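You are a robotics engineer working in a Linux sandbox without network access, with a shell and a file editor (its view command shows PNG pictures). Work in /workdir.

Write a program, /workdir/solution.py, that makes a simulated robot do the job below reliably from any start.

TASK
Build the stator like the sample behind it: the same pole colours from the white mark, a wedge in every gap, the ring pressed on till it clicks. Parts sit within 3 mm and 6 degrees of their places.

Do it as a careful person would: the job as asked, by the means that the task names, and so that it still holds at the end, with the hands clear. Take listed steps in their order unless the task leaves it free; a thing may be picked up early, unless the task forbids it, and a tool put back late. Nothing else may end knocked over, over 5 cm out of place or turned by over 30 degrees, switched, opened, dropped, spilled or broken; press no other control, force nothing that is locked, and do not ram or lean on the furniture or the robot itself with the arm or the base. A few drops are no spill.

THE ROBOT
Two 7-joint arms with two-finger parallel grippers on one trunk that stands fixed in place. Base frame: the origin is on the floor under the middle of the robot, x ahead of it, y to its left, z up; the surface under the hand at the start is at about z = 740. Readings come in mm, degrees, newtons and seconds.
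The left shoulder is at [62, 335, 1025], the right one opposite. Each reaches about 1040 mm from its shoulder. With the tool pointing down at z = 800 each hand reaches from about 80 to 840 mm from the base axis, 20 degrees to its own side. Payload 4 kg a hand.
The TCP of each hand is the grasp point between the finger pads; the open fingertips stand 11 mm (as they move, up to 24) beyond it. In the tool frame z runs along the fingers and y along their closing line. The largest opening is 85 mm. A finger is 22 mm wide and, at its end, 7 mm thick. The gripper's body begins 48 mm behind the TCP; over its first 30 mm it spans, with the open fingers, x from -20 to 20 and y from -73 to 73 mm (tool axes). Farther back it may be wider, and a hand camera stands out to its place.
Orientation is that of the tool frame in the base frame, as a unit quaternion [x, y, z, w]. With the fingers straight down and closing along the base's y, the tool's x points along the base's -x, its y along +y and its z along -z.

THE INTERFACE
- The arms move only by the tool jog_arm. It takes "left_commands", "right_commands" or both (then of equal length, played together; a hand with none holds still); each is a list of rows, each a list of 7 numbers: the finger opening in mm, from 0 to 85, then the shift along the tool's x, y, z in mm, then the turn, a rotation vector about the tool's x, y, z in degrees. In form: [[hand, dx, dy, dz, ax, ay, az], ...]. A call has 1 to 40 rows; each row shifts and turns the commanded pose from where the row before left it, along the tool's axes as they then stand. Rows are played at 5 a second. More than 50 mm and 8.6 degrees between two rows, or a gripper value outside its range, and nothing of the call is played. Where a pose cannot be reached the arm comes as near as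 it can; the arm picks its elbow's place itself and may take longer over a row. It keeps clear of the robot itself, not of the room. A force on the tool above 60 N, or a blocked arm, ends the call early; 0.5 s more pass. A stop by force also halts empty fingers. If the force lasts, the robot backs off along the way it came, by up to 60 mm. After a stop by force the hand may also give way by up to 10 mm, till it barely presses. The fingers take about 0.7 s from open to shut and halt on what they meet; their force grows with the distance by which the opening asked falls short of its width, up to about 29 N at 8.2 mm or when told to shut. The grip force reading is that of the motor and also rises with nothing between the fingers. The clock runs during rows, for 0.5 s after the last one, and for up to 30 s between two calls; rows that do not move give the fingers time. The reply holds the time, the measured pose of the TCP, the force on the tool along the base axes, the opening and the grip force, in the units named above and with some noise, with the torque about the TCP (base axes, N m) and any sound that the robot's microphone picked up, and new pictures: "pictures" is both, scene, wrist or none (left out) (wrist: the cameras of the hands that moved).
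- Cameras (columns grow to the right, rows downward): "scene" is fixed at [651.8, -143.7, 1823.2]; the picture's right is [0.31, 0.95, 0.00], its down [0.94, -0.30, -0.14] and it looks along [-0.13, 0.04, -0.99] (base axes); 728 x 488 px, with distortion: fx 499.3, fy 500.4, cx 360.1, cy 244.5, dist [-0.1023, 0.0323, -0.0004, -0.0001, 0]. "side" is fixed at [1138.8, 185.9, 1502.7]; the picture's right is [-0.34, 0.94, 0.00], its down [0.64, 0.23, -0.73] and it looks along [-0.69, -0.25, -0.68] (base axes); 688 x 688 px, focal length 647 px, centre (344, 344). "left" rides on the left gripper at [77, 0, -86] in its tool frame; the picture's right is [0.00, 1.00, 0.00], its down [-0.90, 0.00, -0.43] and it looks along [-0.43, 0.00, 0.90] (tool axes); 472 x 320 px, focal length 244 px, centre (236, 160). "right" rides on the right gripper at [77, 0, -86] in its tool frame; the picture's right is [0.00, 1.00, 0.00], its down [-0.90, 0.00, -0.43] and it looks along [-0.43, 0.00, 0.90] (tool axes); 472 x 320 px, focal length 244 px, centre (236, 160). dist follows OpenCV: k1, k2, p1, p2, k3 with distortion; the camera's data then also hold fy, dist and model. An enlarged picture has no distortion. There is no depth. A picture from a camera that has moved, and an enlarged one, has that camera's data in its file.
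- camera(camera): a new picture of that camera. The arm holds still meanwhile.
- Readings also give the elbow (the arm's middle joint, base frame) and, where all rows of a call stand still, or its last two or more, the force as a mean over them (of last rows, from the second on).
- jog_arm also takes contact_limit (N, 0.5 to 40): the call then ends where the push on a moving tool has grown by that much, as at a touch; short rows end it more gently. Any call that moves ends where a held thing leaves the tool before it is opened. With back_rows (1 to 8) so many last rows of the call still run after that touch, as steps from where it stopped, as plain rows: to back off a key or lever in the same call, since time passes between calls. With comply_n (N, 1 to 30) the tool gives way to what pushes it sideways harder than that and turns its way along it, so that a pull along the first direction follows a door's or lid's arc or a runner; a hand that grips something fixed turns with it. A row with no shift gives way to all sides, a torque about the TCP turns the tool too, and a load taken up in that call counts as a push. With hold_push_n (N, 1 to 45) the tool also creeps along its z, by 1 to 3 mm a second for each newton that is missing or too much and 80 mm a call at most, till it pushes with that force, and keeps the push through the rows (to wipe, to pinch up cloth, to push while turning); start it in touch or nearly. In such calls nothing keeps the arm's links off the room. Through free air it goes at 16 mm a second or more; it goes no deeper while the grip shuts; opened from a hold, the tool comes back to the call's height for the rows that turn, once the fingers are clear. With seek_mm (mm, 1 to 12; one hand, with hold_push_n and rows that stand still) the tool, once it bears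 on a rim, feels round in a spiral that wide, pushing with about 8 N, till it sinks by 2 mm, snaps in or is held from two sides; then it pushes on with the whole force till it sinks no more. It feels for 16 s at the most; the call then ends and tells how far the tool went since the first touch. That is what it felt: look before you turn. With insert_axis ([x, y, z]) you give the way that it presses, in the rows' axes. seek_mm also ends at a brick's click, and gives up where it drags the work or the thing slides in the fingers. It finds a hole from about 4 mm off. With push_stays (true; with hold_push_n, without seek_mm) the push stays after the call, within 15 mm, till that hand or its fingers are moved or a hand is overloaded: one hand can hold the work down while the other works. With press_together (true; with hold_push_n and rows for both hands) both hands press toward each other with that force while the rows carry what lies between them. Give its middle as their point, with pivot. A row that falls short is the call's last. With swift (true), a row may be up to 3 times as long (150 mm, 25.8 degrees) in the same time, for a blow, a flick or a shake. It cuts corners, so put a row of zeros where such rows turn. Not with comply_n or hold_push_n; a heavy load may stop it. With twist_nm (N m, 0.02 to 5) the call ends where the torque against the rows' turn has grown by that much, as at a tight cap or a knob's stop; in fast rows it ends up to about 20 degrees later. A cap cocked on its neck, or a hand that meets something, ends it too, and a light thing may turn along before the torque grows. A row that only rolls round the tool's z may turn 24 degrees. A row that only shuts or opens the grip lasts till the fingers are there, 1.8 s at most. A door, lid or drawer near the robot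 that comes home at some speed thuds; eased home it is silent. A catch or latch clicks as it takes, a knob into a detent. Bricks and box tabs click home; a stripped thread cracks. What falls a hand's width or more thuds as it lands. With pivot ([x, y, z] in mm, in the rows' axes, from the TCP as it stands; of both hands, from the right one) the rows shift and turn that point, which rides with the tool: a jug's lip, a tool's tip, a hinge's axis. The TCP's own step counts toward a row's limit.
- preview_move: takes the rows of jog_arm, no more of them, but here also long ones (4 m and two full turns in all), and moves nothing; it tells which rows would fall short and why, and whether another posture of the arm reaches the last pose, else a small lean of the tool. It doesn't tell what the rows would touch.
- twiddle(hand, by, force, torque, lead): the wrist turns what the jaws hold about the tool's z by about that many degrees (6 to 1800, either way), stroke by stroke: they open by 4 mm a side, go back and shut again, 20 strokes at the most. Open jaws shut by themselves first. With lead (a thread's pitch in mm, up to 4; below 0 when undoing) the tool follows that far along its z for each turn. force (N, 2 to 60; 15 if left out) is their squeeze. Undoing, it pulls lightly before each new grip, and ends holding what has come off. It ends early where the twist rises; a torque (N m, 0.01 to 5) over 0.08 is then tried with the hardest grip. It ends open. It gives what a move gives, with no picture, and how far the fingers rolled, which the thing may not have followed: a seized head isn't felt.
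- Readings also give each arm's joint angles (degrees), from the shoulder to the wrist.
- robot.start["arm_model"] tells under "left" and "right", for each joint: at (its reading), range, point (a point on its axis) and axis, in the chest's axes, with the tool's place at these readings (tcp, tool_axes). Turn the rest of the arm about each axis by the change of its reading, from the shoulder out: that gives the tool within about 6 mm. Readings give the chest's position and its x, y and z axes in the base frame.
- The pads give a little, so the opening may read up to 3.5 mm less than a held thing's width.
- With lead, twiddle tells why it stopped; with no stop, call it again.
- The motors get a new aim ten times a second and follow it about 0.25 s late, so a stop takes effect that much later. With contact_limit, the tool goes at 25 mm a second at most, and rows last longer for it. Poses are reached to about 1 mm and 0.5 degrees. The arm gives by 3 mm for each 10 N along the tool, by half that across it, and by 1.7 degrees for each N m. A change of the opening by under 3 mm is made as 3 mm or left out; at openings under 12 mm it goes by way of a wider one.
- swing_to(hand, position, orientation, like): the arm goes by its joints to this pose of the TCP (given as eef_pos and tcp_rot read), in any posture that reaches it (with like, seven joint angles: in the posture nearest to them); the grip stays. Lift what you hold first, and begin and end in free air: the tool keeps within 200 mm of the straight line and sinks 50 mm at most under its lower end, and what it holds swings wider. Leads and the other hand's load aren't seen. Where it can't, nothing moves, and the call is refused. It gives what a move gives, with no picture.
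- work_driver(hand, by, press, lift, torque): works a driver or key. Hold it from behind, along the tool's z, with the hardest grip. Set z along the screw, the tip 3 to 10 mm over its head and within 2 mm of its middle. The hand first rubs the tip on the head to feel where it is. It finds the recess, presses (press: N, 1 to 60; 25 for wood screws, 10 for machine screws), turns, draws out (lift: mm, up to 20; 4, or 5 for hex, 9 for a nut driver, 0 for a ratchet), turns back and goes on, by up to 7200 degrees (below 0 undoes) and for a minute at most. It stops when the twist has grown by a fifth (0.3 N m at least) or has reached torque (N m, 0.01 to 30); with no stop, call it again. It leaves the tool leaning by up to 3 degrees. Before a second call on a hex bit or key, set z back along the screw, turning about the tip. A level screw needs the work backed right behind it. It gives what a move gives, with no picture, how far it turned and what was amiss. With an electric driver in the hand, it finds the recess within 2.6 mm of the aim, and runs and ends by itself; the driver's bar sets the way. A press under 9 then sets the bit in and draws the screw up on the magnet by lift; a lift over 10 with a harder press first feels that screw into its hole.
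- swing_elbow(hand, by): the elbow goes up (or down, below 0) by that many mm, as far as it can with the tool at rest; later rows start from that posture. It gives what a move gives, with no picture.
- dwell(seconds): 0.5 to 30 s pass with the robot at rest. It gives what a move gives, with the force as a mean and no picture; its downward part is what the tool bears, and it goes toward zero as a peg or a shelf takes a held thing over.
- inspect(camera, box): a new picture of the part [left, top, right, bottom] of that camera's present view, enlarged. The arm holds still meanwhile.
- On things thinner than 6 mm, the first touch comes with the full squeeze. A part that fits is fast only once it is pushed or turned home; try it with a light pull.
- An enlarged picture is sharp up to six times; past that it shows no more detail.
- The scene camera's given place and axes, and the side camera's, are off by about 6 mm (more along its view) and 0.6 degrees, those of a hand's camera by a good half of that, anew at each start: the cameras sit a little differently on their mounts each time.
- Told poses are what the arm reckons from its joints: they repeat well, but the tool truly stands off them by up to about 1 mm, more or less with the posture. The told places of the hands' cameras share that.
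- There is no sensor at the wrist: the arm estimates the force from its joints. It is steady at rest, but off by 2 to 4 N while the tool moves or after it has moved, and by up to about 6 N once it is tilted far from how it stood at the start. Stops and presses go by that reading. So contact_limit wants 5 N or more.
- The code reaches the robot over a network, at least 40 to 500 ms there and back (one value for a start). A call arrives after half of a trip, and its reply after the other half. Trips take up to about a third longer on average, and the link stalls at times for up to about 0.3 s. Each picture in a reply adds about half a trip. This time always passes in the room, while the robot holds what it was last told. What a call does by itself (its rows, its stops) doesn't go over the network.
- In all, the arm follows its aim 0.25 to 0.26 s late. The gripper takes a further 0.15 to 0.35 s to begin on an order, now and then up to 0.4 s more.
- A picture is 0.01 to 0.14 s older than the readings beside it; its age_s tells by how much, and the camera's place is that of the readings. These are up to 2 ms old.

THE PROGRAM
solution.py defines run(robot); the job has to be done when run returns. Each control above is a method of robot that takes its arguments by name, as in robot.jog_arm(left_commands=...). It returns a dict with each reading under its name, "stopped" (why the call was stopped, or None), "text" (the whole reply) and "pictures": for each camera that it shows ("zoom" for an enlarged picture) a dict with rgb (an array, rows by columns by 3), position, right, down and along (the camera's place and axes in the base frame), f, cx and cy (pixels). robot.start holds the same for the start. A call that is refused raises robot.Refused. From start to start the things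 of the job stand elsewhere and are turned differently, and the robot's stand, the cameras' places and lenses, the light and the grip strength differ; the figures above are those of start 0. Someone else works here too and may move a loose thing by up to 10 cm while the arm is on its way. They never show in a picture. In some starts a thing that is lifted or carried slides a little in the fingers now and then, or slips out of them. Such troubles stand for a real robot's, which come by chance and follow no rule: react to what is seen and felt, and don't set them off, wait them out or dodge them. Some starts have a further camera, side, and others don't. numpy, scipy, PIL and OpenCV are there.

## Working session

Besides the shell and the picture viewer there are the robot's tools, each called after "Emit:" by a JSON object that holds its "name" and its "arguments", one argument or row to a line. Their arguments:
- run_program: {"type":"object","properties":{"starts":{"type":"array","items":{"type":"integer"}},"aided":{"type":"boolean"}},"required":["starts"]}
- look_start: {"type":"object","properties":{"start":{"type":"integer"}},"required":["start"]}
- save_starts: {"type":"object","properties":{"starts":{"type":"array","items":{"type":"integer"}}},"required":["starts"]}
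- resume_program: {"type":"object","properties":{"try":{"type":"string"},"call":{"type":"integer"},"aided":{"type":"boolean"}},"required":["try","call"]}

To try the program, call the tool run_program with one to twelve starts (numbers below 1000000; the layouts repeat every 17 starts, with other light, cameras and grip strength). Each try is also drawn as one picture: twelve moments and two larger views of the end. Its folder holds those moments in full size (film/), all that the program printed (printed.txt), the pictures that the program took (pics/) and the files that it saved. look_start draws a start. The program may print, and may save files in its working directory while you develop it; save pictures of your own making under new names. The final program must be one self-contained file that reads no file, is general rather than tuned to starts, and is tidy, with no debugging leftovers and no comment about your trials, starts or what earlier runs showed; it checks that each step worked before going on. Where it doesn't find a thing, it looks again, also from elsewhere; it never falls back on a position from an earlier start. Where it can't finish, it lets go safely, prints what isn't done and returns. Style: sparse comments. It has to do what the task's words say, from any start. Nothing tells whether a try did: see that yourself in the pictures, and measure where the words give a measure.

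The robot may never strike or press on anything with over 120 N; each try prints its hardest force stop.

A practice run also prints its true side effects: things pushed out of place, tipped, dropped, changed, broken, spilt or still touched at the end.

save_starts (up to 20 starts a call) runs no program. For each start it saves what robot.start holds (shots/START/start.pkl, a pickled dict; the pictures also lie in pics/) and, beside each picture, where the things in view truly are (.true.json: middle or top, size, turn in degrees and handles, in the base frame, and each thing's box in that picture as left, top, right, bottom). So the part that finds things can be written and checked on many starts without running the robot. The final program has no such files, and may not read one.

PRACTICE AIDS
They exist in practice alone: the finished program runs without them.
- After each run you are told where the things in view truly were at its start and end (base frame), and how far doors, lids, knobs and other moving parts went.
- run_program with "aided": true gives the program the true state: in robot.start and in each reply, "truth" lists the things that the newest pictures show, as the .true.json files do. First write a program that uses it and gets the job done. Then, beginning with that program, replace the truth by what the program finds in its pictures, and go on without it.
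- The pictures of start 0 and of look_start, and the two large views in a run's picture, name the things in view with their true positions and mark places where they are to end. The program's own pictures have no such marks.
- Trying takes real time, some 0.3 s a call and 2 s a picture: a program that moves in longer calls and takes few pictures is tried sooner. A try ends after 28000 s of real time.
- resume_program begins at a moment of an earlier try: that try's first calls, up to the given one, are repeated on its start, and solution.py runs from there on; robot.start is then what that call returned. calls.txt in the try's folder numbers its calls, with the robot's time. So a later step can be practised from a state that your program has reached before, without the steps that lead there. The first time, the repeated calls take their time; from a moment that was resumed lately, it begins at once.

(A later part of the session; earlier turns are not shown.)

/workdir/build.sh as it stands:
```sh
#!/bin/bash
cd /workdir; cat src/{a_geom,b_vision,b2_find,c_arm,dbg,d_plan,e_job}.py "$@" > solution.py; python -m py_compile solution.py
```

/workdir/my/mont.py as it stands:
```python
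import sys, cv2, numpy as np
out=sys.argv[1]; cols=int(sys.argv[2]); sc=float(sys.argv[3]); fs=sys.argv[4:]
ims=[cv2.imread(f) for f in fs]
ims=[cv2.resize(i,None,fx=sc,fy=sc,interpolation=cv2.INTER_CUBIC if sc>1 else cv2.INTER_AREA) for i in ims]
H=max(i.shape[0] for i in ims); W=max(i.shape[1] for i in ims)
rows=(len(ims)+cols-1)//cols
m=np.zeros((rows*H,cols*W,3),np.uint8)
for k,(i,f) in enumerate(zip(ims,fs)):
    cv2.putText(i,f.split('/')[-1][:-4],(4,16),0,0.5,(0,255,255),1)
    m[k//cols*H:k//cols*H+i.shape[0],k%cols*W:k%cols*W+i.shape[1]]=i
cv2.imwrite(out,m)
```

Emit:
{"name": "run_program", "arguments": {
  "starts": [68,70,71,73,75,77,78,80,81,83],
  "aided": true
}}

```text
start 68: the program ran to its end; ended at 1148 s after 507 calls; force stops 0; side effects: none; picture: runs/027_start68/film.png
truly, at the start (base frame, mm): red pole middle [645.0, 89.0, 773.0], turned -60.0 degrees; coil wedge middle [383.0, -382.0, 766.0], turned -93.0 degrees; yellow pole middle [415.0, -97.0, 773.0], turned -172.0 degrees; coil wedge middle [414.0, -307.0, 766.0], turned -86.0 degrees; blue pole middle [412.0, 75.0, 773.0], turned 157.0 degrees; coil wedge middle [396.0, -506.0, 766.0], turned 164.0 degrees; red pole middle [628.0, 213.0, 773.0], turned 143.0 degrees; coil wedge middle [428.0, -370.0, 766.0], turned -9.0 degrees; yellow pole middle [507.0, -13.0, 773.0], turned 60.0 degrees; coil wedge middle [500.0, -286.0, 766.0], turned 76.0 degrees; blue pole middle [514.0, 109.0, 773.0], turned 163.0 degrees; coil wedge middle [496.0, -476.0, 766.0], turned -138.0 degrees; locking ring middle [693.0, -388.0, 756.0], turned -112.0 degrees; sample stator middle [784.0, -87.0, 815.0], turned -88.0 degrees
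truly, at the end (base frame, mm): red pole middle [507.0, -170.0, 787.0], turned -180.0 degrees; coil wedge middle [508.0, -197.0, 780.0], turned -150.0 degrees; yellow pole middle [531.0, -211.0, 787.0], turned -118.0 degrees; coil wedge middle [508.0, -143.0, 780.0], turned 150.0 degrees; blue pole middle [532.0, -129.0, 787.0], turned 121.0 degrees; coil wedge middle [601.0, -143.0, 780.0], turned 30.0 degrees; red pole middle [603.0, -169.0, 787.0], turned -1.0 degrees; coil wedge middle [602.0, -196.0, 780.0], turned -30.0 degrees; yellow pole middle [579.0, -129.0, 787.0], turned 60.0 degrees; coil wedge middle [554.0, -223.0, 780.0], turned -88.0 degrees; blue pole middle [578.0, -211.0, 787.0], turned -58.0 degrees; coil wedge middle [555.0, -116.0, 780.0], turned 89.0 degrees; locking ring middle [555.0, -170.0, 817.0], turned 91.0 degrees
Done: poles and wedges are seated and the ring has clicked. ['389 blue pole slipped out of', '547 wedge slipped out of the', '827 wedge slipped out of the', '948 grip on the wedge is not'] 12

start 70: the program ran to its end; ended at 787 s after 362 calls; force stops 0; side effects: none; picture: runs/027_start70/film.png
truly, at the start (base frame, mm): red pole middle [605.0, 231.0, 773.0], turned -109.0 degrees; coil wedge middle [391.0, -169.0, 766.0], turned 96.0 degrees; yellow pole middle [413.0, 184.0, 773.0], turned 44.0 degrees; coil wedge middle [395.0, -219.0, 766.0], turned -49.0 degrees; blue pole middle [407.0, 348.0, 773.0], turned -156.0 degrees; coil wedge middle [409.0, -288.0, 766.0], turned 156.0 degrees; red pole middle [650.0, 361.0, 773.0], turned 69.0 degrees; coil wedge middle [462.0, -147.0, 766.0], turned -21.0 degrees; yellow pole middle [634.0, 140.0, 773.0], turned -71.0 degrees;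 coil wedge middle [476.0, -263.0, 766.0], turned -101.0 degrees; blue pole middle [411.0, 261.0, 773.0], turned -167.0 degrees; coil wedge middle [542.0, -242.0, 766.0], turned -142.0 degrees; locking ring middle [679.0, -287.0, 756.0], turned -84.0 degrees; sample stator middle [837.0, 131.0, 815.0], turned -122.0 degrees
truly, at the end (base frame, mm): red pole middle [602.0, -20.0, 787.0], turned 1.0 degrees; coil wedge middle [601.0, -47.0, 780.0], turned -30.0 degrees; yellow pole middle [531.0, -62.0, 787.0], turned -120.0 degrees; coil wedge middle [555.0, -74.0, 780.0], turned -89.0 degrees; blue pole middle [579.0, -61.0, 787.0], turned -59.0 degrees; coil wedge middle [509.0, -47.0, 780.0], turned -150.0 degrees; red pole middle [507.0, -20.0, 787.0], turned 180.0 degrees; coil wedge middle [555.0, 33.0, 780.0], turned 90.0 degrees; yellow pole middle [579.0, 22.0, 787.0], turned 60.0 degrees; coil wedge middle [600.0, 6.0, 780.0], turned 31.0 degrees; blue pole middle [531.0, 21.0, 787.0], turned 120.0 degrees; coil wedge middle [509.0, 7.0, 780.0], turned 150.0 degrees; locking ring middle [555.0, -20.0, 817.0], turned -90.0 degrees
Done: poles and wedges are seated and the ring has clicked. ['257 red pole slipped out of '] 5

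start 71: the program ran to its end; ended at 1037 s after 430 calls; force stops 0; side effects: none; picture: runs/027_start71/film.png
truly, at the start (base frame, mm): red pole middle [691.0, 189.0, 773.0], turned -62.0 degrees; coil wedge middle [546.0, -156.0, 766.0], turned -103.0 degrees; yellow pole middle [573.0, 131.0, 773.0], turned 29.0 degrees; coil wedge middle [632.0, -365.0, 766.0], turned -34.0 degrees; blue pole middle [525.0, 300.0, 773.0], turned -159.0 degrees; coil wedge middle [636.0, -433.0, 766.0], turned -146.0 degrees; red pole middle [710.0, 315.0, 773.0], turned 65.0 degrees; coil wedge middle [686.0, -192.0, 766.0], turned -1.0 degrees; yellow pole middle [700.0, 79.0, 773.0], turned -174.0 degrees; coil wedge middle [590.0, -206.0, 766.0], turned 104.0 degrees; blue pole middle [484.0, 124.0, 773.0], turned 155.0 degrees; coil wedge middle [606.0, -307.0, 766.0], turned -140.0 degrees; locking ring middle [840.0, -214.0, 756.0], turned -78.0 degrees
truly, at the end (base frame, mm): red pole middle [607.0, -70.0, 787.0], turned 179.0 degrees; coil wedge middle [608.0, -97.0, 780.0], turned -151.0 degrees; yellow pole middle [631.0, -111.0, 787.0], turned -120.0 degrees; coil wedge middle [700.0, -97.0, 780.0], turned -29.0 degrees; blue pole middle [678.0, -111.0, 787.0], turned -59.0 degrees; coil wedge middle [702.0, -43.0, 780.0], turned 31.0 degrees; red pole middle [703.0, -70.0, 787.0], turned 1.0 degrees; coil wedge middle [609.0, -43.0, 780.0], turned 151.0 degrees; yellow pole middle [679.0, -29.0, 787.0], turned 61.0 degrees; coil wedge middle [655.0, -124.0, 780.0], turned -90.0 degrees; blue pole middle [631.0, -28.0, 787.0], turned 120.0 degrees; coil wedge middle [655.0, -17.0, 780.0], turned 91.0 degrees; locking ring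 middle [655.0, -70.0, 817.0], turned -90.0 degrees
Done: poles and wedges are seated and the ring has clicked. [] 8

start 73: the program ran to its end; ended at 1179 s after 549 calls; force stops 0; side effects: none; picture: runs/027_start73/film.png
truly, at the start (base frame, mm): red pole middle [667.0, 176.0, 773.0], turned -162.0 degrees; coil wedge middle [583.0, -395.0, 766.0], turned -51.0 degrees; yellow pole middle [518.0, 79.0, 773.0], turned -9.0 degrees; coil wedge middle [480.0, -303.0, 766.0], turned -74.0 degrees; blue pole middle [530.0, 240.0, 773.0], turned -165.0 degrees; coil wedge middle [441.0, -415.0, 766.0], turned -160.0 degrees; red pole middle [605.0, 155.0, 773.0], turned 86.0 degrees; coil wedge middle [455.0, -237.0, 766.0], turned 17.0 degrees; yellow pole middle [671.0, 50.0, 773.0], turned -108.0 degrees; coil wedge middle [527.0, -367.0, 766.0], turned 69.0 degrees; blue pole middle [596.0, 41.0, 773.0], turned 169.0 degrees; coil wedge middle [637.0, -496.0, 766.0], turned 23.0 degrees; locking ring middle [731.0, -294.0, 756.0], turned -50.0 degrees; sample stator middle [845.0, 41.0, 815.0], turned -110.0 degrees
truly, at the end (base frame, mm): red pole middle [558.0, -121.0, 787.0], turned 178.0 degrees; coil wedge middle [652.0, -94.0, 780.0], turned 30.0 degrees; yellow pole middle [629.0, -79.0, 787.0], turned 60.0 degrees; coil wedge middle [651.0, -147.0, 780.0], turned -30.0 degrees; blue pole middle [581.0, -79.0, 787.0], turned 120.0 degrees; coil wedge middle [558.0, -147.0, 780.0], turned -150.0 degrees; red pole middle [652.0, -120.0, 787.0], turned 1.0 degrees; coil wedge middle [605.0, -174.0, 780.0], turned -89.0 degrees; yellow pole middle [581.0, -161.0, 787.0], turned -120.0 degrees; coil wedge middle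 [605.0, -66.0, 780.0], turned 91.0 degrees; blue pole middle [628.0, -161.0, 787.0], turned -59.0 degrees; coil wedge middle [559.0, -94.0, 780.0], turned 150.0 degrees; locking ring middle [712.0, -264.0, 763.0], turned -48.0 degrees
STOPPED the ring could not be fitted
Not done: fitting a ring, locking the ring. [] 22

start 75: the program ran to its end; ended at 1212 s after 533 calls; force stops 0; side effects: none; picture: runs/027_start75/film.png
truly, at the start (base frame, mm): red pole middle [690.0, 261.0, 773.0], turned -84.0 degrees; coil wedge middle [482.0, -185.0, 766.0], turned -119.0 degrees; yellow pole middle [562.0, 126.0, 773.0], turned 29.0 degrees; coil wedge middle [535.0, -228.0, 766.0], turned -61.0 degrees; blue pole middle [556.0, 376.0, 773.0], turned -167.0 degrees; coil wedge middle [612.0, -413.0, 766.0], turned -93.0 degrees; red pole middle [650.0, 369.0, 773.0], turned 59.0 degrees; coil wedge middle [578.0, -136.0, 766.0], turned -7.0 degrees; yellow pole middle [697.0, 157.0, 773.0], turned -94.0 degrees; coil wedge middle [603.0, -272.0, 766.0], turned 73.0 degrees; blue pole middle [519.0, 256.0, 773.0], turned 174.0 degrees; coil wedge middle [526.0, -348.0, 766.0], turned -22.0 degrees; locking ring middle [748.0, -246.0, 756.0], turned -105.0 degrees; sample stator middle [859.0, 112.0, 815.0], turned -78.0 degrees
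truly, at the end (base frame, mm): red pole middle [608.0, -20.0, 787.0], turned 179.0 degrees; coil wedge middle [608.0, -47.0, 780.0], turned -149.0 degrees; yellow pole middle [631.0, -61.0, 787.0], turned -119.0 degrees; coil wedge middle [655.0, -74.0, 780.0], turned -89.0 degrees; blue pole middle [678.0, -61.0, 787.0], turned -59.0 degrees; coil wedge middle [655.0, 34.0, 780.0], turned 91.0 degrees; red pole middle [703.0, -20.0, 787.0], turned 0.0 degrees; coil wedge middle [701.0, -47.0, 780.0], turned -30.0 degrees; yellow pole middle [679.0, 21.0, 787.0], turned 60.0 degrees; coil wedge middle [609.0, 6.0, 780.0], turned 150.0 degrees; blue pole middle [631.0, 21.0, 787.0], turned 120.0 degrees; coil wedge middle [701.0, 6.0, 780.0], turned 30.0 degrees; locking ring middle [655.0, -20.0, 817.0], turned -91.0 degrees
Done: poles and wedges are seated and the ring has clicked. ['100 blue pole slipped out of'] 14

start 77: the program ran to its end; ended at 1556 s after 732 calls; force stops 0; side effects: none; picture: runs/027_start77/film.png
truly, at the start (base frame, mm): red pole middle [711.0, 107.0, 773.0], turned -120.0 degrees; coil wedge middle [451.0, -185.0, 766.0], turned -152.0 degrees; yellow pole middle [630.0, 182.0, 773.0], turned 4.0 degrees; coil wedge middle [590.0, -283.0, 766.0], turned -36.0 degrees; blue pole middle [444.0, 307.0, 773.0], turned 166.0 degrees; coil wedge middle [473.0, -370.0, 766.0], turned 164.0 degrees; red pole middle [595.0, 331.0, 773.0], turned 44.0 degrees; coil wedge middle [505.0, -258.0, 766.0], turned -38.0 degrees; yellow pole middle [644.0, 119.0, 773.0], turned -92.0 degrees; coil wedge middle [604.0, -373.0, 766.0], turned 89.0 degrees; blue pole middle [447.0, 89.0, 773.0], turned -168.0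 degrees; coil wedge middle [615.0, -426.0, 766.0], turned 41.0 degrees; locking ring middle [750.0, -281.0, 756.0], turned -56.0 degrees
truly, at the end (base frame, mm): red pole middle [557.0, -70.0, 787.0], turned -180.0 degrees; coil wedge middle [605.0, -124.0, 780.0], turned -89.0 degrees; yellow pole middle [581.0, -111.0, 787.0], turned -120.0 degrees; coil wedge middle [652.0, -97.0, 780.0], turned -30.0 degrees; blue pole middle [581.0, -28.0, 787.0], turned 120.0 degrees; coil wedge middle [559.0, -96.0, 780.0], turned -150.0 degrees; red pole middle [653.0, -70.0, 787.0], turned 0.0 degrees; coil wedge middle [605.0, -16.0, 780.0], turned 90.0 degrees; yellow pole middle [629.0, -28.0, 787.0], turned 60.0 degrees; coil wedge middle [651.0, -43.0, 780.0], turned 30.0 degrees; blue pole middle [629.0, -111.0, 787.0], turned -59.0 degrees; coil wedge middle [559.0, -43.0, 780.0], turned 148.0 degrees; locking ring middle [670.0, -168.0, 795.0], turned -58.0 degrees
STOPPED the ring could not be fitted
Not done: fitting a ring, locking the ring. ['486 yellow pole slipped out ', '759 wedge slipped out of the', '854 wedge slipped out of the', '944 wedge slipped out of the', '1120 wedge slipped out of the'] 32

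start 78: the program ran to its end; ended at 1044 s after 458 calls; force stops 0; side effects: none; picture: runs/027_start78/film.png
truly, at the start (base frame, mm): red pole middle [781.0, 257.0, 773.0], turned -24.0 degrees; coil wedge middle [538.0, -201.0, 766.0], turned -114.0 degrees; yellow pole middle [509.0, 158.0, 773.0], turned 37.0 degrees; coil wedge middle [491.0, -251.0, 766.0], turned 86.0 degrees; blue pole middle [515.0, 269.0, 773.0], turned -15.0 degrees; coil wedge middle [603.0, -401.0, 766.0], turned -153.0 degrees; red pole middle [647.0, 323.0, 773.0], turned 59.0 degrees; coil wedge middle [575.0, -130.0, 766.0], turned -18.0 degrees; yellow pole middle [666.0, 173.0, 773.0], turned 162.0 degrees; coil wedge middle [586.0, -267.0, 766.0], turned -68.0 degrees; blue pole middle [649.0, 248.0, 773.0], turned -176.0 degrees; coil wedge middle [540.0, -341.0, 766.0], turned 97.0 degrees; locking ring middle [753.0, -208.0, 756.0], turned -59.0 degrees
truly, at the end (base frame, mm): red pole middle [607.0, -20.0, 787.0], turned 180.0 degrees; coil wedge middle [701.0, -46.0, 780.0], turned -30.0 degrees; yellow pole middle [631.0, -61.0, 787.0], turned -119.0 degrees; coil wedge middle [608.0, -46.0, 780.0], turned -150.0 degrees; blue pole middle [678.0, -61.0, 787.0], turned -60.0 degrees; coil wedge middle [654.0, 34.0, 780.0], turned 90.0 degrees; red pole middle [702.0, -20.0, 787.0], turned 0.0 degrees; coil wedge middle [608.0, 7.0, 780.0], turned 150.0 degrees; yellow pole middle [678.0, 21.0, 787.0], turned 59.0 degrees; coil wedge middle [701.0, 8.0, 780.0], turned 30.0 degrees; blue pole middle [631.0, 21.0, 787.0], turned 119.0 degrees; coil wedge middle [655.0, -73.0, 780.0], turned -89.0 degrees; locking ring middle [655.0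, -20.0, 817.0], turned -90.0 degrees
Done: poles and wedges are seated and the ring has clicked. [] 7

start 80: the program ran to its end; ended at 2219 s after 894 calls; force stops 0; side effects: none; picture: runs/027_start80/film.png
truly, at the start (base frame, mm): red pole middle [671.0, 278.0, 773.0], turned -69.0 degrees; coil wedge middle [537.0, -159.0, 766.0], turned -62.0 degrees; yellow pole middle [400.0, 177.0, 773.0], turned 7.0 degrees; coil wedge middle [431.0, -267.0, 766.0], turned -22.0 degrees; blue pole middle [410.0, 270.0, 773.0], turned -146.0 degrees; coil wedge middle [551.0, -300.0, 766.0], turned 108.0 degrees; red pole middle [517.0, 203.0, 773.0], turned -12.0 degrees; coil wedge middle [473.0, -166.0, 766.0], turned -29.0 degrees; yellow pole middle [624.0, 187.0, 773.0], turned -81.0 degrees; coil wedge middle [410.0, -194.0, 766.0], turned 76.0 degrees; blue pole middle [601.0, 272.0, 773.0], turned 37.0 degrees; coil wedge middle [496.0, -318.0, 766.0], turned -128.0 degrees; locking ring middle [699.0, -206.0, 756.0], turned -69.0 degrees
truly, at the end (base frame, mm): red pole middle [507.0, -19.0, 787.0], turned -179.0 degrees; coil wedge middle [602.0, 7.0, 780.0], turned 30.0 degrees; yellow pole middle [579.0, 21.0, 787.0], turned 61.0 degrees; coil wedge middle [509.0, -46.0, 780.0], turned -149.0 degrees; blue pole middle [579.0, -62.0, 787.0], turned -60.0 degrees; coil wedge middle [601.0, -47.0, 780.0], turned -30.0 degrees; red pole middle [603.0, -20.0, 787.0], turned 0.0 degrees; coil wedge middle [555.0, -73.0, 780.0], turned -89.0 degrees; yellow pole middle [531.0, -61.0, 787.0], turned -119.0 degrees; coil wedge middle [540.0, -25.0, 780.0], turned 39.0 degrees; blue pole middle [531.0, 21.0, 787.0],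 turned 120.0 degrees; coil wedge middle [555.0, 33.0, 780.0], turned 91.0 degrees; locking ring middle [699.0, -206.0, 756.0], turned -69.0 degrees
STOPPED the wedge could not be fitted
Not done: fitting a wedge, fitting a ring, locking the ring. ['423 yellow pole slipped out ', '560 yellow pole slipped out ', '789 red pole slipped out of ', '1251 right arm stopped on its', '1408 right arm stopped on its', '1439 right arm stopped on its'] 42

start 81: the program ran to its end; ended at 1338 s after 589 calls; force stops 0; side effects: none; picture: runs/027_start81/film.png
truly, at the start (base frame, mm): red pole middle [740.0, 278.0, 773.0], turned -76.0 degrees; coil wedge middle [542.0, -183.0, 766.0], turned -55.0 degrees; yellow pole middle [611.0, 193.0, 773.0], turned -4.0 degrees; coil wedge middle [490.0, -216.0, 766.0], turned -46.0 degrees; blue pole middle [622.0, 327.0, 773.0], turned -68.0 degrees; coil wedge middle [507.0, -313.0, 766.0], turned -52.0 degrees; red pole middle [806.0, 301.0, 773.0], turned 115.0 degrees; coil wedge middle [641.0, -212.0, 766.0], turned 0.0 degrees; yellow pole middle [699.0, 154.0, 773.0], turned 113.0 degrees; coil wedge middle [669.0, -314.0, 766.0], turned 120.0 degrees; blue pole middle [537.0, 126.0, 773.0], turned -172.0 degrees; coil wedge middle [545.0, -256.0, 766.0], turned -153.0 degrees; locking ring middle [798.0, -234.0, 756.0], turned -78.0 degrees
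truly, at the end (base frame, mm): red pole middle [607.0, -20.0, 787.0], turned -180.0 degrees; coil wedge middle [701.0, -47.0, 780.0], turned -30.0 degrees; yellow pole middle [631.0, -62.0, 787.0], turned -120.0 degrees; coil wedge middle [608.0, 6.0, 780.0], turned 150.0 degrees; blue pole middle [678.0, -61.0, 787.0], turned -59.0 degrees; coil wedge middle [609.0, -47.0, 780.0], turned -150.0 degrees; red pole middle [703.0, -20.0, 787.0], turned 0.0 degrees; coil wedge middle [701.0, 6.0, 780.0], turned 30.0 degrees; yellow pole middle [679.0, 21.0, 787.0], turned 60.0 degrees; coil wedge middle [656.0, 34.0, 780.0], turned 90.0 degrees; blue pole middle [631.0, 21.0, 787.0], turned 120.0 degrees; coil wedge middle [655.0, -74.0, 780.0], turned -89.0 degrees; locking ring middle [655.0, -20.0, 817.0], turned -90.0 degrees
Done: poles and wedges are seated and the ring has clicked. [] 15

start 83: the program ran to its end; ended at 1590 s after 652 calls; force stops 0; side effects: none; picture: runs/027_start83/film.png
truly, at the start (base frame, mm): red pole middle [710.0, 181.0, 773.0], turned -101.0 degrees; coil wedge middle [529.0, -260.0, 766.0], turned -85.0 degrees; yellow pole middle [605.0, 96.0, 773.0], turned 41.0 degrees; coil wedge middle [485.0, -332.0, 766.0], turned -57.0 degrees; blue pole middle [642.0, 187.0, 773.0], turned 173.0 degrees; coil wedge middle [638.0, -312.0, 766.0], turned -160.0 degrees; red pole middle [633.0, 320.0, 773.0], turned -131.0 degrees; coil wedge middle [583.0, -273.0, 766.0], turned -35.0 degrees; yellow pole middle [742.0, 110.0, 773.0], turned -97.0 degrees; coil wedge middle [555.0, -214.0, 766.0], turned 167.0 degrees; blue pole middle [526.0, 81.0, 773.0], turned 136.0 degrees; coil wedge middle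 [678.0, -396.0, 766.0], turned -120.0 degrees; locking ring middle [858.0, -294.0, 756.0], turned -50.0 degrees
truly, at the end (base frame, mm): red pole middle [607.0, -70.0, 787.0], turned 179.0 degrees; coil wedge middle [655.0, -123.0, 780.0], turned -90.0 degrees; yellow pole middle [631.0, -111.0, 787.0], turned -120.0 degrees; coil wedge middle [609.0, -97.0, 780.0], turned -150.0 degrees; blue pole middle [679.0, -111.0, 787.0], turned -59.0 degrees; coil wedge middle [701.0, -44.0, 780.0], turned 31.0 degrees; red pole middle [703.0, -70.0, 787.0], turned 1.0 degrees; coil wedge middle [702.0, -97.0, 780.0], turned -30.0 degrees; yellow pole middle [679.0, -29.0, 787.0], turned 61.0 degrees; coil wedge middle [609.0, -43.0, 780.0], turned 150.0 degrees; blue pole middle [631.0, -29.0, 787.0], turned 120.0 degrees; coil wedge middle [655.0, -17.0, 780.0], turned 92.0 degrees; locking ring middle [655.0, -70.0, 817.0], turned 90.0 degrees
Done: poles and wedges are seated and the ring has clicked. ['595 red pole slipped out of ', '1325 wedge slipped out of the'] 17
```

```bash
cd /workdir && ./build.sh; for s in 73 77; do echo == $s; awk '/^ring to/{f=1} f' runs/027_start$s/log.txt | grep -v -e "Trying" | cut -c1-170 | head -44; done
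```

```text
== 73
ring to 90 by right from [ 730. -294.] t 755.1
  locate ring [730.5, -293.17, 740.62, -0.01, 0.01, 128.78] 0.86 ERR [-0.5, 0.8, 0.1] 179 tilt 0
      -> 82 ring
  plan right 0.5 w 22.0 tilt 8 8 twist -70 55 goal [ 605. -120.  801.] 0
  hover [730.45, -293.51, 740.56, -0.01, 0.01, 129.96] 0.59 1.0 ERR [-0.5, 0.5, 0.1] 180 tilt 0
      -> 83 hover
  grip True 22.1 [-0.1 -0.6  1. ] [-0.83, 1.75, 0.86, -0.38, -0.12, 0.24] 771.2
DROP ring [ 757. -324.  874.] []
TROUBLE xxx D [(33.1, []), (47.3, [])]
survey [ 0. 14.] [845.  41.] [('w', 515, 484), ('r', 710, -264)]
ring to 90 by right from [ 605. -120.] t 779.0
  seated [-0.12, -0.2, 0.06, 0.11, 0.2, -0.09] 0.39 12 ERR [-107.6, 144.1, 53.2] -42 tilt 5 []
      -> 84 seated
  locate ring False 0.0 0.0 False
      -> 85 find
TROUBLE no ring is to be seen at 604, -119 [(33.1, []), (85.2, [])]
survey [ 0. 14.] [845.  41.] [('w', 518, 486), ('r', 710, -264)]
ring to 90 by right from [ 710. -264.] t 794.7
  locate ring [711.94, -265.43, 740.01, 0.01, 0.0, 129.05] 0.49 ERR [-0.1, -1.4, -7.5] 177 tilt 5
      -> 86 ring
    found [(0.4, 0), (0.37, 12), (0.35, 12), (0.36, 12), (0.29, 26), (0.29, 12), (0.27, 26)]
  locate ring [713.94, -264.28, 739.52, 0.01, 0.0, 1.87] 0.4 0.04 ERR [1.9, -0.3, -8.0] 50 tilt 5
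      -> 87 find
  locate ring False 0.0 0.0 False
      -> 88 find
TROUBLE no ring is to be seen at 710, -263 [(33.1, []), (85.2, [])]
survey [ 0. 14.] [845.  41.] [('w', 518, 486), ('r', 710, -264)]
ring to 90 by right from [ 710. -264.] t 821.1
  locate ring [711.36, -264.38, 740.06, 0.01, 0.02, 121.52] 0.53 ERR [-0.6, -0.4, -7.4] 170 tilt 5
      -> 89 ring
    found [(0.42, 0), (0.37, 12), (0.35, 12), (0.36, 12), (0.3, 26), (0.3, 12), (0.28, 26)]
  locate ring [714.35, -264.15, 739.53, 0.01, 0.01, 10.29] 0.42 0.05 ERR [2.4, -0.2, -8.0] 58 tilt 5
      -> 90 find
  locate ring False 0.0 0.0 False
      -> 91 find
TROUBLE no ring is to be seen at 710, -263 [(33.1, []), (85.2, [])]
survey [ 0. 14.] [845.  41.] [('w', 518, 486), ('r', 710, -264), ('r', 522, -142), ('y', 560, -192), ('w', 535, -170)]
ring to 90 by right from [ 710. -264.] t 884.3
  locate ring [711.18, -264.35, 740.17, 0.01, 0.01, 126.67] 0.54 ERR [-0.8, -0.3, -7.3] 175 tilt 5
      -> 92 ring
    found [(0.42, 0), (0.38, 12), (0.36, 12), (0.38, 12), (0.32, 26), (0.3, 12), (0.28, 26)]
  locate ring [714.45, -264.5, 739.57, 0.01, 0.0, 8.65] 0.42 0.04 ERR [2.4, -0.5, -7.9] 57 tilt 5
      -> 93 find
  locate ring False 0.0 0.0 False
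== 77
ring to 90 by right from [ 752. -272.] t 1206.6
  locate ring [750.51, -280.62, 741.25, 0.0, 0.01, 124.33] 0.94 ERR [0.5, 0.4, 0.8] -180 tilt 0
      -> 133 ring
  plan right 0.0 w 22.0 tilt 0 0 twist -81 56 goal [605. -70. 801.] 0
  hover [750.3, -280.85, 741.44, 0.0, 0.01, 124.28] 0.95 1.0 ERR [0.3, 0.2, 0.9] -180 tilt 0
      -> 134 hover
  grip True 22.0 [1.  0.7 0. ] [0.09, 1.3, -1.48, 0.37, 0.19, -0.03] 1223.3
DROP ring [ 633. -110.  876.] []
TROUBLE xxx D [(33.7, []), (47.2, [])]
survey [-10.   0.] [876.   1.] []
ring to 90 by right from [605. -70.] t 1233.5
  seated [-0.01, -0.01, 0.15, -0.23, 0.07, -0.05] 0.49 12 ERR [-64.8, 97.9, 22.1] -32 tilt 31 []
      -> 135 seated
  locate ring False 0.0 0.0 False
      -> 136 find
TROUBLE no ring is to be seen at 605, -70 [(33.7, []), (85.1, [])]
survey [-10.   0.] [876.   1.] []
ring to 90 by right from [605. -70.] t 1249.5
  seated [-0.06, -0.2, -0.86, -0.07, -0.08, -0.06] 0.45 12 ERR [-65.1, 98.0, 21.1] -32 tilt 31 []
      -> 137 seated
  locate ring False 0.0 0.0 False
      -> 138 find
TROUBLE no ring is to be seen at 605, -70 [(33.7, []), (85.1, [])]
survey [-10.   0.] [876.   1.] []
ring to 90 by right from [605. -70.] t 1265.5
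  seated [0.05, -0.04, 0.08, -0.06, -0.01, -0.08] 0.47 12 ERR [-64.9, 97.9, 22.0] -32 tilt 31 []
      -> 139 seated
  locate ring False 0.0 0.0 False
      -> 140 find
TROUBLE no ring is to be seen at 605, -70 [(33.7, []), (85.1, [])]
survey [-10.   0.] [876.   1.] [('r', 522, -90), ('y', 565, -145), ('w', 535, -120), ('w', 592, -155), ('r', 742, -75), ('w', 528, -35), ('r', 310, -212)]
ring to 90 by right from [742. -75.] t 1317.0
  locate ring [744.45, -71.37, 740.68, 0.0, 0.0, 31.51] 0.35 ERR [74.4, 96.6, -38.8] 90 tilt 31
      -> 141 ring
  locate ring False 0.0 0.0 False
      -> 142 find
TROUBLE no ring is to be seen at 742, -75 [(85.1, []), (85.1, [])]
survey [-10.   0.] [876.   1.] []
ring to 90 by right from [605. -70.] t 1330.5
  seated [-0.01, -0.14, -0.07, -0.04, 0.08, -0.02] 0.45 12 ERR [-65.0, 97.9, 21.9] -32 tilt 31 []
      -> 143 seated
  locate ring False 0.0 0.0 False
      -> 144 find
TROUBLE no ring is to be seen at 605, -70 [(85.1, []), (85.1, [])]
```

```bash
cd /workdir/my; python mont.py m1.jpg 3 0.55 ../runs/027_start73/d08[5-8]*.jpg ../runs/027_start77/d13[56]*.jpg ../runs/027_start77/d14[12]*.jpg ../runs/027_start77/film/11*; awk '/^wedge to/{f=1} f' ../runs/027_start80/log.txt | grep -E "DROP|TROUBLE|^wedge to|locate|plan|stop" | cut -c1-190 | tail -n +22 | head -70
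```

```text
  plan right 1.5 w 26.4 tilt 0 0 twist 22 -43 goal [555. -74. 753.] 0
wedge to 150 by right from [ 498. -218.] t 1148.4
  locate wedge [487.77, -199.08, 747.95, 37.51, -111.11, 115.07] 0.95 0.11 ERR [-1.2, -0.9, 3.6] -0 tilt 90
  locate wedge [487.42, -199.1, 747.78, 36.11, -111.79, 116.33] 0.92 0.09 ERR [-1.6, -0.9, 3.4] -1 tilt 90
  plan right 23.6 w 25.2 tilt 33 57 twist -48 117 goal [398. 148. 739.] 0
DROP wedge [ 512. -164.  861.] []
TROUBLE xxx D [(34.8, []), (49.9, [])]
wedge to 150 by right from [555. -20.] t 1187.1
  locate wedge False 0.0 0.0 False
TROUBLE no wedge is to be seen at 554, -20 [(34.8, []), (84.7, [])]
wedge to 150 by right from [ 508. -143.] t 1204.8
  locate wedge [525.9, -122.17, 752.56, 89.21, 34.58, -59.18] 0.72 0.04 ERR [-3.3, -4.0, -8.9] -172 tilt 121
  locate wedge [524.92, -121.71, 748.0, 24.91, -71.32, 124.25] 0.83 0.01 ERR [-1.8, 1.1, 2.5] 2 tilt 121
  locate wedge [521.82, -121.01, 748.61, 60.11, -11.69, 18.29] 0.72 0.1 ERR [-3.2, 1.4, 2.5] -145 tilt 121
  plan right 10.6 w 25.2 tilt 45 17 twist 119 -9 goal [397.  90. 739.] 0
   stop ["stopped in row 7 (right hand): the force on the tool changed by as much as was asked; the commanded pose now lies on the row's line, as far along as the tool got"]
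TROUBLE the right arm stopped on its way [(34.8, []), (39.6, [])]
Trying again: the right arm stopped on its way
wedge to 150 by right from [ 551. -290.] t 1255.6
  locate wedge [550.71, -299.73, 739.66, -0.0, -0.01, 109.71] 0.93 0.16 ERR [-0.3, 0.3, -0.3] 2 tilt 0
  plan right 0.0 w 23.2 tilt 0 0 twist 61 -103 goal [601. -47. 753.] 0
wedge to -150 by right from [ 576. -146.] t 1287.2
  locate wedge [586.09, -125.49, 752.91, 95.97, 22.19, -71.32] 0.91 0.09 ERR [2.7, -2.0, -0.5] -0 tilt 90
  locate wedge [586.02, -125.39, 752.53, 95.76, 21.99, -71.42] 0.91 0.12 ERR [2.6, -1.9, -0.8] -1 tilt 90
  plan right 18.4 w 25.2 tilt 51 46 twist -85 110 goal [417. 210. 739.] 0
wedge to -150 by left from [415. 210.] t 997.7
  locate wedge [415.17, 208.89, 739.29, 0.01, 0.01, -179.94] 0.95 0.12 ERR [0.2, -0.1, -0.7] 0 tilt 180
  plan left 0.0 w 23.2 tilt 0 0 twist 64 -73 goal [601.   7. 753.] 0
wedge to -90 by left from [ 508. -143.] t 1377.2
  locate wedge [526.44, -162.74, 747.59, 31.66, -91.26, -63.46] 0.74 0.04 ERR [0.1, 0.6, 3.2] -180 tilt 90
  locate wedge [478.45, -144.55, 747.67, 89.86, 30.94, 74.46] 0.79 0.04 ERR [0.7, -0.6, 4.8] 0 tilt 90
  no plan left 61 0 0
  plan right 12.4 w 25.2 tilt 44 42 twist 137 26 goal [399.  88. 739.] 0
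   stop ["stopped in row 4 (right hand): the force on the tool changed by as much as was asked; the commanded pose now lies on the row's line, as far along as the tool got"]
TROUBLE the right arm stopped on its way [(85.1, []), (40.0, [])]
Trying again: the right arm stopped on its way
wedge to -90 by right from [ 481. -138.] t 1412.9
  locate wedge [516.74, -173.07, 752.54, -77.61, 50.57, 41.06] 0.73 0.03 ERR [-1.7, -3.6, -8.9] -163 tilt 120
  locate wedge [524.89, -122.13, 747.65, 26.03, -71.55, 123.35] 0.85 0.07 ERR [-1.8, 0.5, 1.8] 1 tilt 120
  plan right 7.1 w 25.2 tilt 34 27 twist 104 46 goal [402.  91. 739.] 0
   stop ["stopped in row 7 (right hand): the force on the tool changed by as much as was asked; the commanded pose now lies on the row's line, as far along as the tool got"]
TROUBLE the right arm stopped on its way [(85.1, []), (39.6, [])]
Trying again: the right arm stopped on its way
wedge to -90 by left from [ 484. -130.] t 1400.4
  locate wedge [526.05, -163.97, 747.61, -60.09, -68.83, 29.87] 0.79 0.04 ERR [0.1, 1.2, 3.2] 1 tilt 90
  locate wedge [525.11, -120.37, 748.06, 23.41, -85.57, 122.79] 0.76 0.01 ERR [-1.5, 0.3, -0.6] 9 tilt 120
  locate wedge [524.81, -121.21, 747.53, 26.68, -71.34, 124.23] 0.83 0.07 ERR [-1.4, 1.6, 1.7] 2 tilt 120
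  plan left 8.4 w 23.2 tilt 20 47 twist 0 -113 goal [ 414. -167.  739.] 0
   stop ["stopped in row 6 (left hand): the force on the tool changed by as much as was asked; the commanded pose now lies on the row's line, as far along as the tool got"]
TROUBLE the left arm stopped on its way [(36.7, []), (39.6, [])]
Trying again: the left arm stopped on its way
wedge to -90 by right from [ 484. -130.] t 1448.0
  locate wedge [523.67, -122.2, 752.63, 84.69, 41.42, -51.82] 0.72 0.04 ERR [-1.1, -4.4, -8.8] -163 tilt 120
  locate wedge [525.11, -121.89, 747.8, 25.11, -71.83, 124.18] 0.84 0.06 ERR [-1.6, 0.8, 2.1] 1 tilt 120
  plan right 6.9 w 25.2 tilt 34 27 twist 105 46 goal [402.  91. 739.] 0
   stop ["stopped in row 7 (right hand): the force on the tool changed by as much as was asked; the commanded pose now lies on the row's line, as far along as the tool got"]
TROUBLE the right arm stopped on its way [(36.7, []), (39.6, [])]
Trying again: the right arm stopped on its way
wedge to -90 by right from [478. -58.] t 1566.5
  locate wedge False 0.0 0.0 False
TROUBLE no wedge is to be seen at 477, -57 [(85.1, []), (85.1, [])]
wedge to -90 by right from [ 518. -140.] t 1577.2
  locate wedge [514.89, -175.78, 747.48, -39.71, -111.2, -116.23] 0.67 0.0 ERR [-6.2, -6.1, -9.9] 16 tilt 120
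  locate wedge [524.7, -120.99, 747.49, 41.28, 55.96, -97.73] 0.81 0.01 ERR [-3.0, 0.3, -0.8] 80 tilt 120
  locate wedge [477.23, -144.48, 747.82, 93.25, 33.29, 73.37] 0.77 0.07 ERR [-0.6, -0.1, 3.3] 0 tilt 90
  plan right 13.2 w 25.2 tilt 44 46 twist 137 26 goal [399.  88. 739.] 0
   stop ["stopped in row 4 (right hand): the force on the tool changed by as much as was asked; the commanded pose now lies on the row's line, as far along as the tool got"]
TROUBLE the right arm stopped on its way [(85.1, []), (40.0, [])]
Trying again: the right arm stopped on its way
wedge to -90 by left from [ 484. -133.] t 1562.6
```

View /workdir/my/m1.jpg

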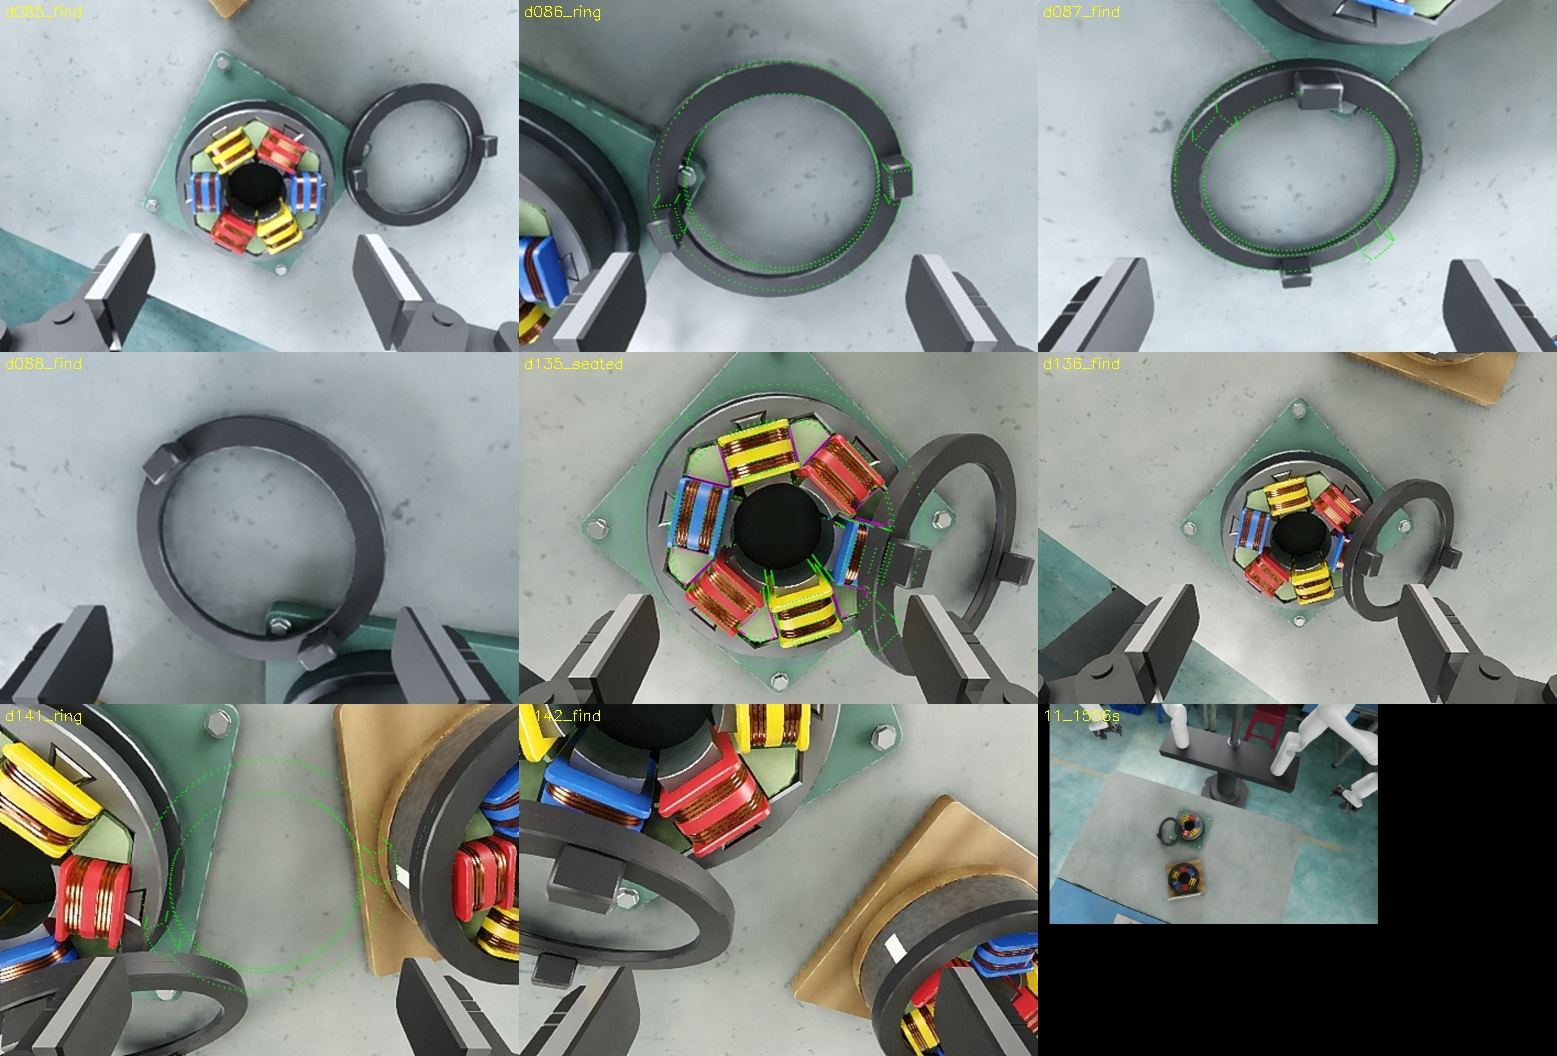

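```bash
cd /workdir/my; awk '/^wedge to/{f=1} f' ../runs/027_start80/log.txt | grep -E "DROP|TROUBLE|^wedge to|locate|plan|stop|lost|grip |set down" | cut -c1-150 | tail -n +104 | head -110
```

```text
  plan left 8.5 w 23.2 tilt 20 48 twist 0 -114 goal [ 414. -167.  739.] 0
   stop ["stopped in row 6 (left hand): the force on the tool changed by as much as was asked; the commanded pose now lies on the row's line, as far a
TROUBLE the left arm stopped on its way [(36.7, []), (39.6, [])]
Trying again: the left arm stopped on its way
wedge to -90 by left from [ 518. -143.] t 1674.3
  locate wedge [477.68, -144.64, 747.45, 94.08, 32.06, 74.58] 0.8 0.02 ERR [-0.1, 0.8, 3.0] 0 tilt 90
  locate wedge [525.84, -164.75, 752.95, -109.2, 11.06, 110.52] 0.76 0.06 ERR [0.1, 1.7, 6.1] 15 tilt 90
  no plan left 80 0 0
  no plan right 80 0 0
  plan left 1.6 w 52.0 tilt 11 9 twist -61 -3 goal [423. 102. 752.] 90
  grip True 53.9 [1.5 0.2 2.8] [1.0, -0.42, -1.18, 0.26, -0.17, 0.01] 1706.3
DROP wedge [540. -57. 858.] []
TROUBLE xxx D [(77.7, []), (39.6, [])]
wedge to -90 by right from [555. -20.] t 1756.0
  locate wedge [484.33, -65.15, 759.45, -85.84, 68.22, -101.86] 0.5 0.0 ERR [0.1, -27.0, -17.0] 42 tilt 0
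  locate wedge [527.35, -130.64, 742.7, -0.58, 1.29, 132.83] 0.65 0.04 ERR [2.3, 3.9, 2.7] 40 tilt 180
  locate wedge [524.74, -134.22, 739.46, -0.24, 0.23, 93.16] 0.7 0.02 ERR [-0.3, -0.1, -0.5] 0 tilt 180
  locate wedge [524.69, -134.22, 739.65, -0.3, 0.2, 93.37] 0.72 0.09 ERR [-0.3, -0.1, -0.3] 0 tilt 180
  plan right 0.0 w 23.2 tilt 0 0 twist 24 8 goal [555.  33. 754.] 0
  grip True 22.9 [ 1.  -0.4 -0.6] [0.55, 0.95, 0.45, -0.25, 0.1, -0.23] 1826.3
wedge to -30 by right from [ 548. -115.] t 1838.5
  locate wedge False 0.0 0.0 False
TROUBLE no wedge is to be seen at 547, -115 [(85.1, []), (84.7, [])]
wedge to -30 by right from [486. -70.] t 1847.7
  locate wedge False 0.0 0.0 False
TROUBLE no wedge is to be seen at 486, -70 [(85.1, []), (84.7, [])]
wedge to -30 by right from [ 548. -106.] t 1859.2
  locate wedge False 0.0 0.0 False
TROUBLE no wedge is to be seen at 548, -105 [(85.1, []), (84.7, [])]
wedge to -30 by right from [486. -70.] t 1870.5
  locate wedge False 0.0 0.0 False
TROUBLE no wedge is to be seen at 486, -70 [(85.1, []), (84.7, [])]
wedge to -30 by left from [495. 585.] t 1915.8
  locate wedge False 0.0 0.0 False
TROUBLE no wedge is to be seen at 495, 585 [(85.1, []), (84.7, [])]
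wedge to -30 by right from [ 548. -106.] t 1925.5
  locate wedge False 0.0 0.0 False
TROUBLE no wedge is to be seen at 548, -105 [(85.1, []), (84.7, [])]
wedge to -30 by right from [486. -70.] t 1944.5
  locate wedge False 0.0 0.0 False
TROUBLE no wedge is to be seen at 486, -70 [(85.1, []), (84.7, [])]
wedge to -30 by right from [ 548. -106.] t 1956.5
  locate wedge False 0.0 0.0 False
TROUBLE no wedge is to be seen at 548, -105 [(85.1, []), (84.7, [])]
wedge to -30 by left from [498. 585.] t 2002.4
  locate wedge False 0.0 0.0 False
TROUBLE no wedge is to be seen at 497, 585 [(85.1, []), (84.7, [])]
wedge to -30 by right from [486. -70.] t 2011.8
  locate wedge False 0.0 0.0 False
TROUBLE no wedge is to be seen at 486, -70 [(85.1, []), (84.7, [])]
wedge to -30 by right from [ 548. -106.] t 2031.0
  locate wedge False 0.0 0.0 False
TROUBLE no wedge is to be seen at 548, -105 [(85.1, []), (84.7, [])]
wedge to -30 by right from [555. -20.] t 2043.0
  locate wedge [536.04, -23.49, 751.52, 0.0, -0.0, 61.02] 0.74 0.01 ERR [-4.0, 1.5, -2.5] 22 tilt 0
  locate wedge [539.09, -24.02, 758.49, -0.2, -0.01, 63.18] 0.71 0.01 ERR [-1.0, 1.1, 4.5] 24 tilt 0
  locate wedge [539.36, -24.92, 751.78, -0.0, -0.0, 38.92] 0.76 0.05 ERR [-0.6, 0.1, -2.2] -0 tilt 0
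  no plan right 60 0 0
  no plan right 212 0 0
  no plan left 212 0 0
  no plan right 212 0 0
  no plan left 212 0 0
TROUBLE the wedge cannot be gripped [(85.1, []), (84.7, [])]
wedge to -30 by left from [495. 585.] t 2121.8
  locate wedge False 0.0 0.0 False
TROUBLE no wedge is to be seen at 495, 585 [(85.1, []), (84.7, [])]
wedge to -30 by left from [555. -20.] t 2138.2
  locate wedge [536.26, -20.53, 751.51, 0.0, 0.0, -55.64] 0.71 0.0 ERR [-3.7, 4.5, -2.5] -95 tilt 0
  locate wedge [529.7, -19.64, 758.73, 25.13, -4.76, 157.87] 0.69 0.01 ERR [-2.7, 2.5, 3.4] 121 tilt 0
  locate wedge [529.32, -23.76, 756.6, 5.25, 12.23, 40.52] 0.75 0.04 ERR [-4.8, 0.9, 1.9] 2 tilt 0
  locate wedge [527.53, -20.84, 756.96, 8.96, 12.57, 38.65] 0.77 0.05 ERR [-5.9, 2.3, 2.1] 1 tilt 0
  no plan left 216 0 0
  no plan right 216 0 0
  no plan left 216 0 0
  no plan right 216 0 0
TROUBLE the wedge cannot be gripped [(85.1, []), (84.7, [])]
wedge to -30 by right from [486. -70.] t 2131.4
  locate wedge False 0.0 0.0 False
TROUBLE no wedge is to be seen at 486, -70 [(85.1, []), (84.7, [])]
```

```bash
cd /workdir; grep -h "   lost" runs/02[2457]_*/log.txt | cut -c1-260 | sed 's/"stopped in row/row/; s/the held thing/../' | head -50
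```

```text
   lost ['stopped in row 4 (left hand): .. left the tool; the commanded pose is now the measured one'] 0.0 [ 1.7 -6.3 96. ] 203.6 []
   lost ['stopped in row 11 (right hand): .. left the tool; the commanded pose is now the measured one'] 0.0 [56.  99.4 96.9] 477.3 []
   lost ['stopped in row 5 (right hand): .. left the tool; the commanded pose is now the measured one'] 0.0 [ 4.4 31.1 96.5] 578.6 []
   lost ['stopped in row 4 (right hand): .. left the tool; the commanded pose is now the measured one'] 0.0 [-1.9  3.7 96.6] 493.4 []
   lost ['heard: thud', 'stopped in row 9 (left hand): .. left the tool; the commanded pose is now the measured one'] 0.0 [ -33.1 -110.1   96.5] 256.6 ['heard: thud']
   lost ['heard: thud', 'stopped in row 8 (right hand): .. left the tool; the commanded pose is now the measured one'] 0.0 [ 3.2 21.3 96.1] 512.7 ['heard: thud']
   lost ['heard: thud', 'stopped in row 7 (right hand): .. left the tool; the commanded pose is now the measured one'] 0.0 [18.3 88.6 95.4] 482.9 ['heard: thud']
   lost ['heard: thud', 'stopped in row 10 (left hand): .. left the tool; the commanded pose is now the measured one'] 0.0 [ 58.6 -73.9  95.4] 623.9 ['heard: thud']
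   lost ['stopped in row 5 (left hand): .. left the tool; the commanded pose is now the measured one'] 0.0 [ -4.3 -10.9  96.6] 153.6 []
   lost ['heard: thud', 'stopped in row 6 (right hand): .. left the tool; the commanded pose is now the measured one'] 0.0 [-49.4 -64.1  96.8] 350.4 ['heard: thud']
   lost ['stopped in row 4 (left hand): .. left the tool; the commanded pose is now the measured one'] 0.0 [-0.3 -5.1 96.1] 232.5 []
   lost ['heard: thud', 'stopped in row 6 (right hand): .. left the tool; the commanded pose is now the measured one'] 0.0 [ 2.3 68.4 95.3] 499.3 ['heard: thud']
   lost ['stopped in row 4 (left hand): .. left the tool; the commanded pose is now the measured one'] 0.0 [ 1.9 -5.5 96.8] 654.0 []
   lost ['heard: thud', 'stopped in row 7 (right hand): .. left the tool; the commanded pose is now the measured one'] 0.0 [ 20.1 -22.6  97.1] 220.5 ['heard: thud']
   lost ['stopped in row 7 (right hand): .. left the tool; the commanded pose is now the measured one'] 0.0 [ 33.5 -58.7  95.8] 375.6 []
   lost [] 20.7 [116.1  71.  102.2] 1035.7 []
   lost ['stopped in row 4 (right hand): .. left the tool; the commanded pose is now the measured one'] 0.0 [ 4.9 -8.5 96.1] 371.6 []
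   lost ['heard: thud', 'stopped in row 16 (right hand): .. left the tool; the commanded pose is now the measured one'] 0.0 [-112.4   19.   114.7] 882.0 ['heard: thud']
   lost ['stopped in row 5 (left hand): .. left the tool; the commanded pose is now the measured one'] 0.0 [ 9.6 -5.3 96.9] 1432.3 []
   lost [] 0.0 [-19.4 -96.4  95.9] 389.5 []
   lost ['heard: thud', 'stopped in row 8 (right hand): .. left the tool; the commanded pose is now the measured one'] 0.0 [94.9 56.6 95. ] 547.1 ['heard: thud']
   lost ['stopped in row 4 (right hand): .. left the tool; the commanded pose is now the measured one'] 0.0 [-103.   294.9   47.5] 827.7 []
   lost ['heard: thud', 'stopped in row 17 (left hand): .. left the tool; the commanded pose is now the measured one'] 0.0 [-107.8 -283.    97.4] 257.2 ['heard: thud']
   lost [] 0.0 [  63.5 -133.6   95.9] 100.9 []
   lost ['heard: thud', 'stopped in row 6 (left hand): .. left the tool; the commanded pose is now the measured one'] 0.0 [ 14.7 -20.6  97.1] 486.7 ['heard: thud']
   lost ['heard: thud', 'stopped in row 10 (right hand): .. left the tool; the commanded pose is now the measured one'] 0.0 [ 76.6 108.1  94.7] 759.8 ['heard: thud']
   lost ['stopped in row 5 (right hand): .. left the tool; the commanded pose is now the measured one'] 0.0 [ -0.3   2.3 120. ] 854.6 []
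   lost ['heard: thud', 'stopped in row 22 (right hand): .. left the tool; the commanded pose is now the measured one'] 0.0 [-112.3  407.5  102.6] 944.8 ['heard: thud']
   lost ['heard: thud', 'stopped in row 10 (left hand): .. left the tool; the commanded pose is now the measured one'] 0.0 [ 57.4 -12.3  95.2] 1120.0 ['heard: thud']
   lost ['stopped in row 4 (left hand): .. left the tool; the commanded pose is now the measured one'] 0.0 [ 0.4 -2.4 96.3] 423.9 []
   lost ['stopped in row 4 (right hand): .. left the tool; the commanded pose is now the measured one'] 0.0 [ 2.8 -4.4 95.7] 560.9 []
   lost ['stopped in row 4 (left hand): .. left the tool; the commanded pose is now the measured one'] 0.0 [-17.   -2.2  96.3] 789.1 []
   lost ['stopped in row 5 (left hand): .. left the tool; the commanded pose is now the measured one'] 0.0 [  0.6   6.6 107.6] 595.0 []
   lost [] 19.6 [-4.9  7.1 38.7] 1325.2 []
```

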